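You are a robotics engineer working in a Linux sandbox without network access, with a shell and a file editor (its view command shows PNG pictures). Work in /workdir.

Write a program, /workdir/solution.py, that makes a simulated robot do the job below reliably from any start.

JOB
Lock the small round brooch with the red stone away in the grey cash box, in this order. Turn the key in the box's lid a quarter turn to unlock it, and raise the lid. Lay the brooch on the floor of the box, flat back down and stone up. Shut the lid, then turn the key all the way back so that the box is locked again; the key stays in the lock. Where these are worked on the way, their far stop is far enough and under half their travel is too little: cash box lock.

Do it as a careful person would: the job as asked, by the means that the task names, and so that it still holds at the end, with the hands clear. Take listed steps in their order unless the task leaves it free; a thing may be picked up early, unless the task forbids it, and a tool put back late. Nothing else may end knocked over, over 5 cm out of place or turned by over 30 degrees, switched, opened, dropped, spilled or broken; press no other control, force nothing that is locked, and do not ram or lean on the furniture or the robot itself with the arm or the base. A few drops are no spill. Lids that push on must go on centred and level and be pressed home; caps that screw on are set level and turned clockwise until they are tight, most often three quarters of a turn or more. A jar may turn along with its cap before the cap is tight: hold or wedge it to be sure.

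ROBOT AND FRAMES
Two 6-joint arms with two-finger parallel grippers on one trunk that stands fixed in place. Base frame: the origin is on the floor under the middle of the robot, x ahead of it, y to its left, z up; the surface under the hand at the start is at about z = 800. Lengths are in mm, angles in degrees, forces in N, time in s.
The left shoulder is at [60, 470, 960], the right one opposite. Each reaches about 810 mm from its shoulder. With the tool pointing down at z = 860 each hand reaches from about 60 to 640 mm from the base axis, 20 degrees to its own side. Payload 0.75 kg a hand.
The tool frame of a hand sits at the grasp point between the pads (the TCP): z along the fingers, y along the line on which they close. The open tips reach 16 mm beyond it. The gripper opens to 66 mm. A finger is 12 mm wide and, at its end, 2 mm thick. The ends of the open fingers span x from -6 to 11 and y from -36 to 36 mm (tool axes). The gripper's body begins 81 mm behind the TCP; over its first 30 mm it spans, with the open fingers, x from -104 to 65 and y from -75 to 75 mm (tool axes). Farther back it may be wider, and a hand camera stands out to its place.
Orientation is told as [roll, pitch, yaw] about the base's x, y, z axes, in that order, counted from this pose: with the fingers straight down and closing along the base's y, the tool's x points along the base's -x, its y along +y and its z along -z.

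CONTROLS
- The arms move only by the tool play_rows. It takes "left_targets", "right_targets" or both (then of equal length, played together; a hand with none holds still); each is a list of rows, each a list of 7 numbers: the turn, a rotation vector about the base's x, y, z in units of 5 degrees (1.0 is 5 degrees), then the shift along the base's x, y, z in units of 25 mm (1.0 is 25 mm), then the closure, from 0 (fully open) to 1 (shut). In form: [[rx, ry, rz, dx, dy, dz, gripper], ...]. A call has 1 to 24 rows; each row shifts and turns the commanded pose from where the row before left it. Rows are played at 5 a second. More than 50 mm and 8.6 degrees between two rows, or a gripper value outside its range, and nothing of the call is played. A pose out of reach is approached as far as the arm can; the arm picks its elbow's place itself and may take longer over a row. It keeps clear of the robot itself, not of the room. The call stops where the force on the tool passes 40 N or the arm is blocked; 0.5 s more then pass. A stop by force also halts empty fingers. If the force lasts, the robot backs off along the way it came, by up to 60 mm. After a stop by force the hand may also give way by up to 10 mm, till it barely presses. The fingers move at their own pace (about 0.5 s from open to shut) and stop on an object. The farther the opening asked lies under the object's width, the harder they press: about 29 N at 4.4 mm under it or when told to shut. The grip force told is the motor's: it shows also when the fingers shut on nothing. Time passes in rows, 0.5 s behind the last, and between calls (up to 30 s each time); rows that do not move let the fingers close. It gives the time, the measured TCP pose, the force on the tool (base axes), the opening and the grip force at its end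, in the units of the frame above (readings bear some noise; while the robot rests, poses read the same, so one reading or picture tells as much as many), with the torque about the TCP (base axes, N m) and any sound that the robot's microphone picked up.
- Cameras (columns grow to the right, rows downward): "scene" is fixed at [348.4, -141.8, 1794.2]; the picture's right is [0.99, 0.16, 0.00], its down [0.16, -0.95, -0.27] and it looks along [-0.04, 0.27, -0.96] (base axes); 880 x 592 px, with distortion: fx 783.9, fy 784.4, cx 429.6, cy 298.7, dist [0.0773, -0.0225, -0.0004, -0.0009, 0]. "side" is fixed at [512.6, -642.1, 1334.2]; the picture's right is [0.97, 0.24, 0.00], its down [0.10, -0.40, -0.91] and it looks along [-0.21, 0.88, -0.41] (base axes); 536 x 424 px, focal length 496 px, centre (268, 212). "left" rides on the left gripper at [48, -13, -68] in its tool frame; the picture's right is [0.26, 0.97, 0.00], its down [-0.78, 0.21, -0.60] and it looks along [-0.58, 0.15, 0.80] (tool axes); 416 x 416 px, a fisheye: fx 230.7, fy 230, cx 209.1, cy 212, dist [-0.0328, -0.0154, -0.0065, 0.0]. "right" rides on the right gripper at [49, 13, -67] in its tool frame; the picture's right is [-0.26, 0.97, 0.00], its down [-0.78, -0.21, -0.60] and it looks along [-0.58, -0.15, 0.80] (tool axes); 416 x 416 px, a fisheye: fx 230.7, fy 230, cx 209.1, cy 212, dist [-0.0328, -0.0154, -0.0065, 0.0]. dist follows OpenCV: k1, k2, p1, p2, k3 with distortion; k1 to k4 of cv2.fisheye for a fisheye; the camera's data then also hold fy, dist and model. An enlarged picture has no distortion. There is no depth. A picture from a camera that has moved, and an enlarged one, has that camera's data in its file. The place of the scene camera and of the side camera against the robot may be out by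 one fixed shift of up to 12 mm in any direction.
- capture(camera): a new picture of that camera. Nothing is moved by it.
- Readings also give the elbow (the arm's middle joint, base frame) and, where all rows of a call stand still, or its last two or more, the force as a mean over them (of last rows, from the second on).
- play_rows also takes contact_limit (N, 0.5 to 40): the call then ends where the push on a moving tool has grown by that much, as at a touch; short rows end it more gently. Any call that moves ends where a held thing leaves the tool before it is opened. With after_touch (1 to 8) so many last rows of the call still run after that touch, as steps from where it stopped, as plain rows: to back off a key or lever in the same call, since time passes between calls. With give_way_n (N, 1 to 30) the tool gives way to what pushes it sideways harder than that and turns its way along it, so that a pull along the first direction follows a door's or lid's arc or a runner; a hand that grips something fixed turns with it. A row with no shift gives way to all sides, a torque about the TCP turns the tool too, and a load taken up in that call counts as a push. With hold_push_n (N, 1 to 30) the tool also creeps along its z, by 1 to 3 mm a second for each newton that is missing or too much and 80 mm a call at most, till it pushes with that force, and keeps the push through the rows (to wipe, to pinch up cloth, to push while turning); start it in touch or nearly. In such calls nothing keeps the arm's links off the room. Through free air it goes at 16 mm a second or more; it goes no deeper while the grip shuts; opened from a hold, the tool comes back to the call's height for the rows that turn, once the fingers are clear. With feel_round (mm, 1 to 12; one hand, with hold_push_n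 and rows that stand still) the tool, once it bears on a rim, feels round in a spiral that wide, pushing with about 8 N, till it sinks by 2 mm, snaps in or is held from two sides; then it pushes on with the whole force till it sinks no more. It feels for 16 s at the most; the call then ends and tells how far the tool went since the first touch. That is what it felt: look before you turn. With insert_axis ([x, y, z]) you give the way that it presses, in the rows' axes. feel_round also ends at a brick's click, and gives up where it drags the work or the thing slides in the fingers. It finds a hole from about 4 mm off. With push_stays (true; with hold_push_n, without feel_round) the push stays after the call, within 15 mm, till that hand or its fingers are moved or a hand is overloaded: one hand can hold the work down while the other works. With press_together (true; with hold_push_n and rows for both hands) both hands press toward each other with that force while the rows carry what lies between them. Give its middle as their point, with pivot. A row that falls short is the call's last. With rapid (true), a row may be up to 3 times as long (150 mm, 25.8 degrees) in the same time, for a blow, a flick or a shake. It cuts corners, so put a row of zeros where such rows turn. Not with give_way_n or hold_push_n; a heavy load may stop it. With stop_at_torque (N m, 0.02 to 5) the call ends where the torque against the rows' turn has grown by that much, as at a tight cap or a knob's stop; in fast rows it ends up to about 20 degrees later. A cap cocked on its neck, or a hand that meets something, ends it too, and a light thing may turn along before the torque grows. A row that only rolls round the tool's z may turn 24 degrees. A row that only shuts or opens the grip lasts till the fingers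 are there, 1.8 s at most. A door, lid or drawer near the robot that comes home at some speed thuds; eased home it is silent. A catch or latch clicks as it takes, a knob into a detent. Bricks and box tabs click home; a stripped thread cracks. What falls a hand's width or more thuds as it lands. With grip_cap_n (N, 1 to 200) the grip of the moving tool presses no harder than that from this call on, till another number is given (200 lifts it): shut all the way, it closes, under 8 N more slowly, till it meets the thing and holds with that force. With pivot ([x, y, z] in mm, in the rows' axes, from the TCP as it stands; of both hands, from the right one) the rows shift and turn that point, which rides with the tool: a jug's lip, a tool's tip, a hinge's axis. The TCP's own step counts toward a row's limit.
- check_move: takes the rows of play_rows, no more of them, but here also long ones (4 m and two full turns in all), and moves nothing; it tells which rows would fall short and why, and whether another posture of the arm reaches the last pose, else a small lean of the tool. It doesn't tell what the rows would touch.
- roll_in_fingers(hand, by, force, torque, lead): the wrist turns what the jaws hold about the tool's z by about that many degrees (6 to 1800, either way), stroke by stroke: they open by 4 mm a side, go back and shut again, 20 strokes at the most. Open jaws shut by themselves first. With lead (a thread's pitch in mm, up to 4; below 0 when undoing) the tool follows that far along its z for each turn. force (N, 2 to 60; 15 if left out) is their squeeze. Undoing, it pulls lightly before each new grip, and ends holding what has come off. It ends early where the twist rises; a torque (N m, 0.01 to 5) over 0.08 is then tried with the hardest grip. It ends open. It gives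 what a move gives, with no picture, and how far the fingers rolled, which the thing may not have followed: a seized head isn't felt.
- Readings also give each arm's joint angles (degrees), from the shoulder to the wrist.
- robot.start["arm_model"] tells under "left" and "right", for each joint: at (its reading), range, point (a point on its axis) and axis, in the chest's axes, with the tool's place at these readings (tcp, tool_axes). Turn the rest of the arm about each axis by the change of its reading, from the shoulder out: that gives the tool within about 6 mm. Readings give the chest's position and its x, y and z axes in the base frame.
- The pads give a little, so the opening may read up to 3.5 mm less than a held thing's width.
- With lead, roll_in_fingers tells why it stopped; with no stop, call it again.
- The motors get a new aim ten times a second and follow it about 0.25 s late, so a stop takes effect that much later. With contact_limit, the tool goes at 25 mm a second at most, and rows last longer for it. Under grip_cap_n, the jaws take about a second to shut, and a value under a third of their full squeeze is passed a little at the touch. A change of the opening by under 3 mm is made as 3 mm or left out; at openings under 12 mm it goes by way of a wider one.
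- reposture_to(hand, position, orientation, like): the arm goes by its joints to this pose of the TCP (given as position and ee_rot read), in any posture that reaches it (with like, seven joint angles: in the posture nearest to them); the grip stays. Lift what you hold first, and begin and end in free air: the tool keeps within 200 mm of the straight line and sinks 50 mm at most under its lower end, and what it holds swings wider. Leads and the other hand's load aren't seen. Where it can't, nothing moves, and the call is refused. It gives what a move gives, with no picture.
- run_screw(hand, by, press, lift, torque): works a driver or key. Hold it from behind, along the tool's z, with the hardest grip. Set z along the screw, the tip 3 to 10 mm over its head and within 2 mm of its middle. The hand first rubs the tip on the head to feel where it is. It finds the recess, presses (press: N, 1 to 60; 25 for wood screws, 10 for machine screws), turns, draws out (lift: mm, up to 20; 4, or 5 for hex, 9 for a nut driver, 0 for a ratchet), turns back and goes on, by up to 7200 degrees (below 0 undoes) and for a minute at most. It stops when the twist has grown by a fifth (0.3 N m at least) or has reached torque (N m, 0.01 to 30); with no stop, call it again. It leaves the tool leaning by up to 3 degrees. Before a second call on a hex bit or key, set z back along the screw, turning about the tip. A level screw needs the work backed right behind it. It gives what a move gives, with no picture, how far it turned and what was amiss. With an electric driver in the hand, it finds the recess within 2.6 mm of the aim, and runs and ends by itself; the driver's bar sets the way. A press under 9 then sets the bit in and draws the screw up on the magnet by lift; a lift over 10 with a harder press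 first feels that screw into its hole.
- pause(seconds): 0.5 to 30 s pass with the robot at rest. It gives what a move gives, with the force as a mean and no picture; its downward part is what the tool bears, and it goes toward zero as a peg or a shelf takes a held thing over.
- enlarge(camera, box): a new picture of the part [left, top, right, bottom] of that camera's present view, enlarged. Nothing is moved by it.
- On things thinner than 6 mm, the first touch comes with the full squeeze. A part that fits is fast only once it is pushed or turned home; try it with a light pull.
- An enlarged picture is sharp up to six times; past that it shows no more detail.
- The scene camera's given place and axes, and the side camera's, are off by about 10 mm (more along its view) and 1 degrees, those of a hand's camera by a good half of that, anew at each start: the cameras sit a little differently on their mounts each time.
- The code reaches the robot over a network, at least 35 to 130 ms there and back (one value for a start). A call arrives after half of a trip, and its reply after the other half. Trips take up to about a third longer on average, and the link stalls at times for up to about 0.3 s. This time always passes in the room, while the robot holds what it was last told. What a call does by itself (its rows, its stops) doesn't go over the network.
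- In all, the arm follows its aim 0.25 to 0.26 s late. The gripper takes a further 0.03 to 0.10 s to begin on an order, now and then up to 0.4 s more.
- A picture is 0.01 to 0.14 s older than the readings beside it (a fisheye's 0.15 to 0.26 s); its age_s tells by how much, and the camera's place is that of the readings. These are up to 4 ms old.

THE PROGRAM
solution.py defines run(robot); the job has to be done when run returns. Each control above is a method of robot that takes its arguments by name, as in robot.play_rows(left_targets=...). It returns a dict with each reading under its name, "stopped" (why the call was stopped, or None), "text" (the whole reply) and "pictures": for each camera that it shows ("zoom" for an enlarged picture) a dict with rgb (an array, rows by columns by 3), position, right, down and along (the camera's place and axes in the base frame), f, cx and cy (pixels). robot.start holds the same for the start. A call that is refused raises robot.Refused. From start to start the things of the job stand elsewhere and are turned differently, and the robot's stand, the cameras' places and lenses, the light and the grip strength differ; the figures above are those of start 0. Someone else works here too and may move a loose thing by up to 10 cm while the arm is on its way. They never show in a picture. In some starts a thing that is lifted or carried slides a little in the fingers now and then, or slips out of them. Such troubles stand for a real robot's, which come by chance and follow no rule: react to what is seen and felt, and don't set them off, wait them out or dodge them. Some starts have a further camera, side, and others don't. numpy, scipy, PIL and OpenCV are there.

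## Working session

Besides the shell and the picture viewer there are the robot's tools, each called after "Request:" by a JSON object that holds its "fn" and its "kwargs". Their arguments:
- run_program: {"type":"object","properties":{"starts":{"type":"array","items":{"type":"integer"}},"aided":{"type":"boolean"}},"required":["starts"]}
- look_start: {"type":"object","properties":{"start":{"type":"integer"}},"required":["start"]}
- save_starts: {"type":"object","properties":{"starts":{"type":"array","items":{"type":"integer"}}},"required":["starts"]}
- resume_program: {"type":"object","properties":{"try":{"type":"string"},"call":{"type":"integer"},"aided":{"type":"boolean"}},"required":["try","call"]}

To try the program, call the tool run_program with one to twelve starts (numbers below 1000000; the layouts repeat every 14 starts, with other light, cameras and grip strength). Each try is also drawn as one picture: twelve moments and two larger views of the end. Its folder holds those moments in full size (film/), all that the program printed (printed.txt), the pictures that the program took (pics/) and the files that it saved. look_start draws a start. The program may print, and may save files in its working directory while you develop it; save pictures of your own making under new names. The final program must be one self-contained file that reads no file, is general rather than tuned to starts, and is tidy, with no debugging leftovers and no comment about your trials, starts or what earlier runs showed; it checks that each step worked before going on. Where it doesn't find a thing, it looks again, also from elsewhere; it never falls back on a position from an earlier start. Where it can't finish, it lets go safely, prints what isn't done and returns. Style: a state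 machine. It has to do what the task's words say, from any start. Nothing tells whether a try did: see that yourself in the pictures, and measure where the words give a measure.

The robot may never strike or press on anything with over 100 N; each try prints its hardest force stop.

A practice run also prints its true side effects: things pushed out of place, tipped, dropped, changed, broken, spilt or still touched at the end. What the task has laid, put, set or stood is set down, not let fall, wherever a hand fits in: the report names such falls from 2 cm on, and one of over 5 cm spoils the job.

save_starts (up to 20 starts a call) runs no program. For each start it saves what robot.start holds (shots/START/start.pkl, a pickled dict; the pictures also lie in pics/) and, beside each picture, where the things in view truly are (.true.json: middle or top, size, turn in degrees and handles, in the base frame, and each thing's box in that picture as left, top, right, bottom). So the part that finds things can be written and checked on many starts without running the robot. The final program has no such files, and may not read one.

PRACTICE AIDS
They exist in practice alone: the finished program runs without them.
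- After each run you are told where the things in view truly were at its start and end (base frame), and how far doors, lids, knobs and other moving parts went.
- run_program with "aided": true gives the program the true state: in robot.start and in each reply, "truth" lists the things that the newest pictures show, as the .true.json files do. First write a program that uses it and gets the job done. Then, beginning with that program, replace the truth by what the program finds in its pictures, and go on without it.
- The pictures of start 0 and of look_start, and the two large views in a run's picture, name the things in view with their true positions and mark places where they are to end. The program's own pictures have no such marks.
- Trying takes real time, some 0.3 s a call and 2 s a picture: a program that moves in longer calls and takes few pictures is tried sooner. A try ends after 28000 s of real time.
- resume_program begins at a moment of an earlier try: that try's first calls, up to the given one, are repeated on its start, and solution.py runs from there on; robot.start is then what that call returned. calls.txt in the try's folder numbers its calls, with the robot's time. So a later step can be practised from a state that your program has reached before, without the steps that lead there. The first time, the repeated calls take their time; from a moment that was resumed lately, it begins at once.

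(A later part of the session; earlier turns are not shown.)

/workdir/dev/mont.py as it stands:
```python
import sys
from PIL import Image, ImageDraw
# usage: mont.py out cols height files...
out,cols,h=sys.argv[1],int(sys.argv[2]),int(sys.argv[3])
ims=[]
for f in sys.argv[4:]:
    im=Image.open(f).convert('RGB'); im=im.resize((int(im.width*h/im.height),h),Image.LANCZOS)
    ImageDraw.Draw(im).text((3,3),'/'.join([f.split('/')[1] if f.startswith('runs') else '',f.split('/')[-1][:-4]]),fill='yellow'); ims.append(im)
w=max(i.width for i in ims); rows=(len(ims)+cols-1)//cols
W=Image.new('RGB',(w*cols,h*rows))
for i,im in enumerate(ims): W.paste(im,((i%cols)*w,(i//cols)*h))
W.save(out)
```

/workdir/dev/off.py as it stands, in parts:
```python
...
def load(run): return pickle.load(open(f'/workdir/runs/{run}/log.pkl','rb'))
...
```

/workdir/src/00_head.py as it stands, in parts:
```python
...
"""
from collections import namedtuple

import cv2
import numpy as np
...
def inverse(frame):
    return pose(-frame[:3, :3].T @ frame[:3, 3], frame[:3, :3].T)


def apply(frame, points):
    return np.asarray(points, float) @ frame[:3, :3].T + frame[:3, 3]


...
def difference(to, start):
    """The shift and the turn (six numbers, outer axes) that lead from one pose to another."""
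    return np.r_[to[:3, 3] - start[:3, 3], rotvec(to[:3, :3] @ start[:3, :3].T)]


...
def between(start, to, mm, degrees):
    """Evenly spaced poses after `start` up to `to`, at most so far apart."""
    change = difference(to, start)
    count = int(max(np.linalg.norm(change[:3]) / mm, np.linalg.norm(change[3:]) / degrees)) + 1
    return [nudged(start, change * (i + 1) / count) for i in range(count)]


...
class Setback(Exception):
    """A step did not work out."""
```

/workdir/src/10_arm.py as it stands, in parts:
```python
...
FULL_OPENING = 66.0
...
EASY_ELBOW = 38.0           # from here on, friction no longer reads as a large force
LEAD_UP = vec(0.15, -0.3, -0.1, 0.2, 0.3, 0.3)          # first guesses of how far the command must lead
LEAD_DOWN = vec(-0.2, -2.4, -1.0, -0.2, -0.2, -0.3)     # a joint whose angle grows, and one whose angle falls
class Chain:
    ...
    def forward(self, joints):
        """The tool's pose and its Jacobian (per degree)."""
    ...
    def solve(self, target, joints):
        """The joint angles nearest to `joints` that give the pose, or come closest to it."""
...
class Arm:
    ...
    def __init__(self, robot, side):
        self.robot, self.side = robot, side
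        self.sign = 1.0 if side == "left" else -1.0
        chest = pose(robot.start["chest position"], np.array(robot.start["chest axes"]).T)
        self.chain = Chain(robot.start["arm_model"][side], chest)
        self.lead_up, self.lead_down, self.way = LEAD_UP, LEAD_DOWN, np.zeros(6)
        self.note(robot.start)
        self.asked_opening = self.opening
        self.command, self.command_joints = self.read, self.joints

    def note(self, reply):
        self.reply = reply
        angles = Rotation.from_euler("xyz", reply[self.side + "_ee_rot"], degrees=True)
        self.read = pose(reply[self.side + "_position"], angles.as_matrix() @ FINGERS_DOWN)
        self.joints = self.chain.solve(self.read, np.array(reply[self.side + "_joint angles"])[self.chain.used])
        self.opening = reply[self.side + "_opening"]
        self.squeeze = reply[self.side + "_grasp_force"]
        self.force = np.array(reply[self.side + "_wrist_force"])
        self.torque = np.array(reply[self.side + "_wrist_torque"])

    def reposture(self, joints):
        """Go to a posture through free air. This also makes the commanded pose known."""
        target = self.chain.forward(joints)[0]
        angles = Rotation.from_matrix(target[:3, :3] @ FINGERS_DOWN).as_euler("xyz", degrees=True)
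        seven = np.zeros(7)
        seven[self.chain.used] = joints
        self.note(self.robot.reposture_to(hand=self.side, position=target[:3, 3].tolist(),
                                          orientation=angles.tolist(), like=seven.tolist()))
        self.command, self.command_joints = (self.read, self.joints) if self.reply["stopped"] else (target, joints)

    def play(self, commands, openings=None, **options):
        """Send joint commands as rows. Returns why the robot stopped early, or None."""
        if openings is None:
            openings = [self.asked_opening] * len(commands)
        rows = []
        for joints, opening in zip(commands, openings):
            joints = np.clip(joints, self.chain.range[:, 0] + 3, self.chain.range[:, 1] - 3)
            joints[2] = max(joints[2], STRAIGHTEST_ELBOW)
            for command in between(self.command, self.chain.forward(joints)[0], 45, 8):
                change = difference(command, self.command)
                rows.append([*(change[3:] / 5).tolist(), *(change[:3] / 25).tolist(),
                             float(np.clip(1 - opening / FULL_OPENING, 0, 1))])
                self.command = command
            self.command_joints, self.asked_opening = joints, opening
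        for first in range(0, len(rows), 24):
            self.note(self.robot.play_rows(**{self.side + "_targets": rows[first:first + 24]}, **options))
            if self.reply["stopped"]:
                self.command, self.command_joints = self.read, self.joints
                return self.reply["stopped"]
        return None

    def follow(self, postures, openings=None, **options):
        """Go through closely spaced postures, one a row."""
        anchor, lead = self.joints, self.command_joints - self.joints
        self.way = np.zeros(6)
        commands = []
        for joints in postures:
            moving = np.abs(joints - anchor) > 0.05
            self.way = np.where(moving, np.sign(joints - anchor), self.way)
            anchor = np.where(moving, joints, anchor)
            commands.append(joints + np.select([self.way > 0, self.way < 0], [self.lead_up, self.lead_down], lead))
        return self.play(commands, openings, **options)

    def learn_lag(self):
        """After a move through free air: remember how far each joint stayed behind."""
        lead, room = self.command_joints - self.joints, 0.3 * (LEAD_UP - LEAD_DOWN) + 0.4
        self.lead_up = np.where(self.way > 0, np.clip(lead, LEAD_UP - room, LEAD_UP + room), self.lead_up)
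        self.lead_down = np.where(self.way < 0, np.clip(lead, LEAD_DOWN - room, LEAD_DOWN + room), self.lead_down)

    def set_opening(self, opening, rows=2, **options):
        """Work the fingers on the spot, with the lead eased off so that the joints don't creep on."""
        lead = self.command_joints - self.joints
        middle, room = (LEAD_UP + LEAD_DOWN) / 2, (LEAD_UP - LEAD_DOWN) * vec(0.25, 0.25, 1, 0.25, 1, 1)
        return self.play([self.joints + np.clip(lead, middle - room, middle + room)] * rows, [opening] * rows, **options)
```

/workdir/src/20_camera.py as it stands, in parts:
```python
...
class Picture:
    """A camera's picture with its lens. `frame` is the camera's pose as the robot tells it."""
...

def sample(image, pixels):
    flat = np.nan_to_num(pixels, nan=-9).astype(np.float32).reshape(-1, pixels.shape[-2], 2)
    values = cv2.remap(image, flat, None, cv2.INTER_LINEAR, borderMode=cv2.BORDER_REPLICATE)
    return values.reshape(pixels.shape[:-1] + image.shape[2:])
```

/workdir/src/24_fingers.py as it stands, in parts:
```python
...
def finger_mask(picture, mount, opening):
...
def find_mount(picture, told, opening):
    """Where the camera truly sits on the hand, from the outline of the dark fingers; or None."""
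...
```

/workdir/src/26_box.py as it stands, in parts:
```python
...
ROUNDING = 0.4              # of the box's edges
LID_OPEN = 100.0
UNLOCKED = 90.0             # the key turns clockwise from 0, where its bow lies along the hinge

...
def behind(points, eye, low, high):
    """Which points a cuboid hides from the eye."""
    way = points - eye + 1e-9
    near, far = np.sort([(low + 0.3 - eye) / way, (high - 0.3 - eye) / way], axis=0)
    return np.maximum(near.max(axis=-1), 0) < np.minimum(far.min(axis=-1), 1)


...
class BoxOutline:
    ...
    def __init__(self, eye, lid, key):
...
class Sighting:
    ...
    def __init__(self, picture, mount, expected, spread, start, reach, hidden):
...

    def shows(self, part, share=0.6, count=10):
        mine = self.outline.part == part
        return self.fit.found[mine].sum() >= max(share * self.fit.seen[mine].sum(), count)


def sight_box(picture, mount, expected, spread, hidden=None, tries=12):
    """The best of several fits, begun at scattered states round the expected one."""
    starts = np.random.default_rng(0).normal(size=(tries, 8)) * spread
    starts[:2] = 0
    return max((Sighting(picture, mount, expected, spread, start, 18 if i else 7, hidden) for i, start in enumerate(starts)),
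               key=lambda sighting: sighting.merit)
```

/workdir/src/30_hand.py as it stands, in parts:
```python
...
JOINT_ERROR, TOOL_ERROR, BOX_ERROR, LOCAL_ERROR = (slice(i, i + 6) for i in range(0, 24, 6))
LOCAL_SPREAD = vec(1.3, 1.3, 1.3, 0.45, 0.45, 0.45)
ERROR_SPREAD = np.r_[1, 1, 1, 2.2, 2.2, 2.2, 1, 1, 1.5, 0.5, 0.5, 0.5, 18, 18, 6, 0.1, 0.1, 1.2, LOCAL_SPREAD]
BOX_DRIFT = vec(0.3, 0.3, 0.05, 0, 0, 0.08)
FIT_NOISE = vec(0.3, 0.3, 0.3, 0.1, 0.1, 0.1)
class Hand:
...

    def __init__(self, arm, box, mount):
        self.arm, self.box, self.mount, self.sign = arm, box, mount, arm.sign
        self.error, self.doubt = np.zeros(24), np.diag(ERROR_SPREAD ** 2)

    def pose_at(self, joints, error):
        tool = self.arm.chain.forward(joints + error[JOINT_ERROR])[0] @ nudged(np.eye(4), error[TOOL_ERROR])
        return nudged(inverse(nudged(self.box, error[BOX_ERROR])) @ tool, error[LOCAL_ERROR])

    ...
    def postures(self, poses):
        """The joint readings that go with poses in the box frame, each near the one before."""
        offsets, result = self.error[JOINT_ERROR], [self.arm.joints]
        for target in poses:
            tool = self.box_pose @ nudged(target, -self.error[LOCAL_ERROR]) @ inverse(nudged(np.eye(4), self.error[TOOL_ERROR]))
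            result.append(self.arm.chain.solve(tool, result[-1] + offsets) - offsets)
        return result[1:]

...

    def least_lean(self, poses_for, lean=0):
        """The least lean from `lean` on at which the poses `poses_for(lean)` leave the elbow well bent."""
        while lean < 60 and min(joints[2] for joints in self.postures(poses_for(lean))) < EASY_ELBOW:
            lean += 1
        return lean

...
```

```bash
cd /workdir; cp -r src dev/src_018; python3 - <<'E'
s=open('src/10_arm.py').read()
s=s.replace('''        self.command, self.command_joints = self.read, self.joints

    def note(self, reply):
        self.reply = reply
''','''        self.command, self.command_joints, self.command_known = self.read, self.joints, False

    def note(self, reply):
        self.reply = reply
''')
s=s.replace('''        self.force = np.array(reply[self.side + "_wrist_force"])
        self.torque = np.array(reply[self.side + "_wrist_torque"])
''','''        if reply.get("stopped"):
            self.command, self.command_joints, self.command_known = self.read, self.joints, False
            raise Stopped(reply["stopped"])
''')
s=s.replace('''        self.command, self.command_joints = (self.read, self.joints) if self.reply["stopped"] else (target, joints)
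''','''        self.command, self.command_joints, self.command_known = target, joints, True
''')
s=s.replace('"""Send joint commands as rows. Returns why the robot stopped early, or None."""','"""Send joint commands as rows."""')
s=s.replace('''            if self.reply["stopped"]:
                self.command, self.command_joints = self.read, self.joints
                return self.reply["stopped"]
        return None
''','')
s=s.replace("        return self.play(commands, openings, **options)","        self.play(commands, openings, **options)")
a=s.index('    def learn_lag')
s=s[:a]+'''    def learn_lag(self):
        """After a move through free air: remember how far each joint stayed behind."""
        way = self.way * self.command_known
        lead, room = self.command_joints - self.joints, 0.3 * (LEAD_UP - LEAD_DOWN) + 0.4
        self.lead_up = np.where(way > 0, np.clip(lead, LEAD_UP - room, LEAD_UP + room), self.lead_up)
        self.lead_down = np.where(way < 0, np.clip(lead, LEAD_DOWN - room, LEAD_DOWN + room), self.lead_down)

    def ease(self):
        """Take the lead off the two shoulder joints, so that they don't creep on."""
        middle = (LEAD_UP + LEAD_DOWN + self.lead_up + self.lead_down) / 4
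        self.play([np.r_[(self.joints + middle)[:2], self.command_joints[2:]]] * 2)

    def set_opening(self, opening, rows=2, **options):
        self.play([self.command_joints] * rows, [opening] * rows, **options)
'''
s=s.replace('''    def play(self, commands, openings=None, **options):
        """Send joint commands as rows."""
        if openings is None:
            openings = [self.asked_opening] * len(commands)
        rows = []
        for joints, opening in zip(commands, openings):
''','''    def play(self, commands, opening=None, **options):
        """Send joint commands as rows."""
        if opening is not None:
            self.closure = float(np.clip(1 - opening / FULL_OPENING, 0, 1))
        rows = []
        for joints in commands:
''')
s=s.replace('''                rows.append([*(change[3:] / 5).tolist(), *(change[:3] / 25).tolist(),
                             float(np.clip(1 - opening / FULL_OPENING, 0, 1))])''','''                rows.append([*(change[3:] / 5).tolist(), *(change[:3] / 25).tolist(), self.closure])''')
s=s.replace("            self.command_joints, self.asked_opening = joints, opening","            self.command_joints = joints")
s=s.replace("        self.asked_opening = self.opening\n","        self.closure = 0.0\n")
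s=s.replace("def follow(self, postures, openings=None, **options)","def follow(self, postures, **options)").replace("self.play(commands, openings, **options)","self.play(commands, **options)")
s=s.replace("self.play([self.command_joints] * rows, [opening] * rows, **options)","self.play([self.command_joints] * rows, opening, **options)")
open('src/10_arm.py','w').write(s)

s=open('src/00_head.py').read()
s=s.replace('''    """A step did not work out."""
''','''    """A step did not work out."""


class Stopped(Setback):
    """The robot broke off a move."""
''')
open('src/00_head.py','w').write(s)

s=open('src/30_hand.py').read()
s=s.replace('''    def __init__(self, arm, box, mount):
        self.arm, self.box, self.mount, self.sign = arm, box, mount, arm.sign
        self.error, self.doubt = np.zeros(24), np.diag(ERROR_SPREAD ** 2)
''','''    def __init__(self, arm, box):
        self.arm, self.box, self.sign = arm, box, arm.sign
        self.mount = None       # the camera's pose on the tool
        self.error, self.doubt, self.looked_from = np.zeros(24), np.diag(ERROR_SPREAD ** 2), arm.joints
''')
a=s.index('    def least_lean')
s=s[:a]+'''    def least_lean(self, pose_for, lean=0):
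        """The least lean from `lean` on at which `pose_for(lean)` leaves the elbow well bent."""
        while lean < 60 and self.postures([pose_for(lean)])[0][2] < EASY_ELBOW + 0.7 * max(17 - lean, 0):
            lean += 1
        return lean

    def follow(self, poses, **options):
        self.arm.follow(self.postures(poses), **options)

    def move(self, *targets, step=25, **options):
        """Go through free air by way of some poses."""
        poses = [self.pose]
        for target in targets:
            poses += between(poses[-1], target, step, 7)
        self.follow(poses[1:] + poses[-1:], **options)
        self.arm.learn_lag()

    def miss(self, target):
        """How far the TCP is from a pose, in the tool's axes."""
        return apply(inverse(self.pose), target[:3, 3])

    def nudge(self, shift, spin=0.0):
        """Shift the TCP (tool axes) and turn it about its z with elbow and wrist alone, which have little friction."""
        tool, jacobian = self.arm.chain.forward(self.arm.joints)
        slopes = np.vstack([tool[:3, :3].T @ jacobian[:3, 2:], tool[:3, 2] @ jacobian[3:, 2:]])
        change = np.linalg.solve(slopes.T @ slopes + np.diag([0.3, 0.3, 0.3, 1e-4]), slopes.T @ np.r_[shift, spin])
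        shares = np.linspace(0, 1, 2 + int(abs(spin) / 7))[1:]
        self.arm.play([self.arm.command_joints + share * np.r_[0, 0, change] for share in [*shares, 1]])

    def trim(self, target, across, along):
        """Close the last gap to a pose, to within so much across and along the fingers."""
        if np.linalg.norm(self.miss(target)) > 8:
            self.move(target, step=5)
        self.arm.ease()
        for _ in range(7):
            miss = self.miss(target)
            if np.linalg.norm(miss[:2]) < across and abs(miss[2]) < along:
                break
            self.nudge(np.clip(miss, -5, 5))

    def picture(self):
        """A new picture of the hand's camera, with the mask of the fingers in it."""
        picture = capture(self.arm.robot, self.arm.side)
        if self.mount is None:
            self.mount = find_mount(picture, inverse(self.arm.read) @ picture.frame, self.arm.opening)
        if self.mount is None:
            raise Setback("the hand's camera doesn't make out the fingers")
        return picture, finger_mask(picture, self.mount, self.arm.opening)

    def unsettle_box(self, drift):
        self.doubt[BOX_ERROR, BOX_ERROR] += np.diag((drift * BOX_DRIFT) ** 2)

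    def look(self, view, lids, key, lid_spread=0.01):
        """Sight the box, with the lid near one of these angles, the likeliest first, and learn from it.

        Returns the lid's angle, or None if the picture doesn't fit.
        """
        travel = np.linalg.norm(self.arm.joints - self.looked_from)
        self.looked_from, kept = self.arm.joints, np.r_[np.ones(18), np.full(6, np.exp(-travel / 50))]
        self.error *= kept
        self.doubt = self.doubt * np.outer(kept, kept) + np.diag((1 - kept ** 2) * ERROR_SPREAD ** 2)
        self.unsettle_box(1)
        expected = self.pose
        slopes = np.array([difference(self.pose_at(self.arm.joints, self.error + 0.1 * step), expected)
                           for step in np.eye(24)]).T / 0.1
        doubt = slopes @ self.doubt @ slopes.T
        spread = np.r_[np.hypot(np.sqrt(np.diag(doubt)), 1.5 * LOCAL_SPREAD), lid_spread, 5]
        seen = None
        for tries, lid in product((8, 40), lids):
            if seen is None or seen.share < 0.84:
                other = sight_box(view[0], self.mount, (expected, lid, key), spread, view[1], tries)
                if seen is None or other.share > seen.share + 0.08 * (lid != lids[0]):
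                    seen = other
        if seen.share < 0.68 or seen.fit.found.sum() < 50:
            return None
        noise = np.linalg.inv(seen.fit.certainty + np.diag(np.r_[np.full(6, 1e-3), spread[6:] ** -2]))[:6, :6]
        gain = self.doubt @ slopes.T @ np.linalg.inv(doubt + noise + np.diag(FIT_NOISE ** 2))
        self.error += gain @ seen.fit.state[:6]
        self.doubt -= gain @ slopes @ self.doubt
        return seen.lid
'''
open('src/30_hand.py','w').write(s)
s=open('src/00_head.py').read()
s=s.replace("from collections import namedtuple\n","from collections import namedtuple\nfrom itertools import cycle, product\n")
open('src/00_head.py','w').write(s)
s=open('src/20_camera.py').read()
s=s.replace('''def sample(image, pixels):''','''def capture(robot, camera):
    return Picture(robot.capture(camera=camera)["pictures"][camera])


def sample(image, pixels):''')
open('src/20_camera.py','w').write(s)
s=open('src/26_box.py').read()
a=s.index('    def shows(self, part'); b=s.index('def sight_box')
s=s[:a].rstrip()+'\n\n\n'+s[b:]
s=s.replace('''UNLOCKED = 90.0             # the key turns clockwise from 0, where its bow lies along the hinge''','''LOCKED, UNLOCKED = 0.0, 90.0    # the key turns clockwise from where its bow lies along the hinge''')
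s=s.replace("LID_OPEN = 100.0","LID_SHUT, LID_OPEN = 0.0, 100.0")
open('src/26_box.py','w').write(s)
E
python3 - <<'E'
import pickle
r=pickle.load(open('/workdir/shots/0/start.pkl','rb')); print([k for k in r], r.get('stopped'))
E
python3 dev/mont.py dev/m.png 3 480 runs/018_start15/look01{1,2,3}.jpg runs/018_start17/look01{2,3,4}.jpg
```

```text
['stopped', 'text', 'clock', 'left_position', 'left_ee_rot', 'left_wrist_force', 'left_wrist_torque', 'left_opening', 'left_grasp_force', 'left_joint angles', 'left_elbow', 'right_position', 'right_ee_rot', 'right_wrist_force', 'right_wrist_torque', 'right_opening', 'right_grasp_force', 'right_joint angles', 'right_elbow', 'chest position', 'chest axes', 'pictures', 'arm_model'] None
```

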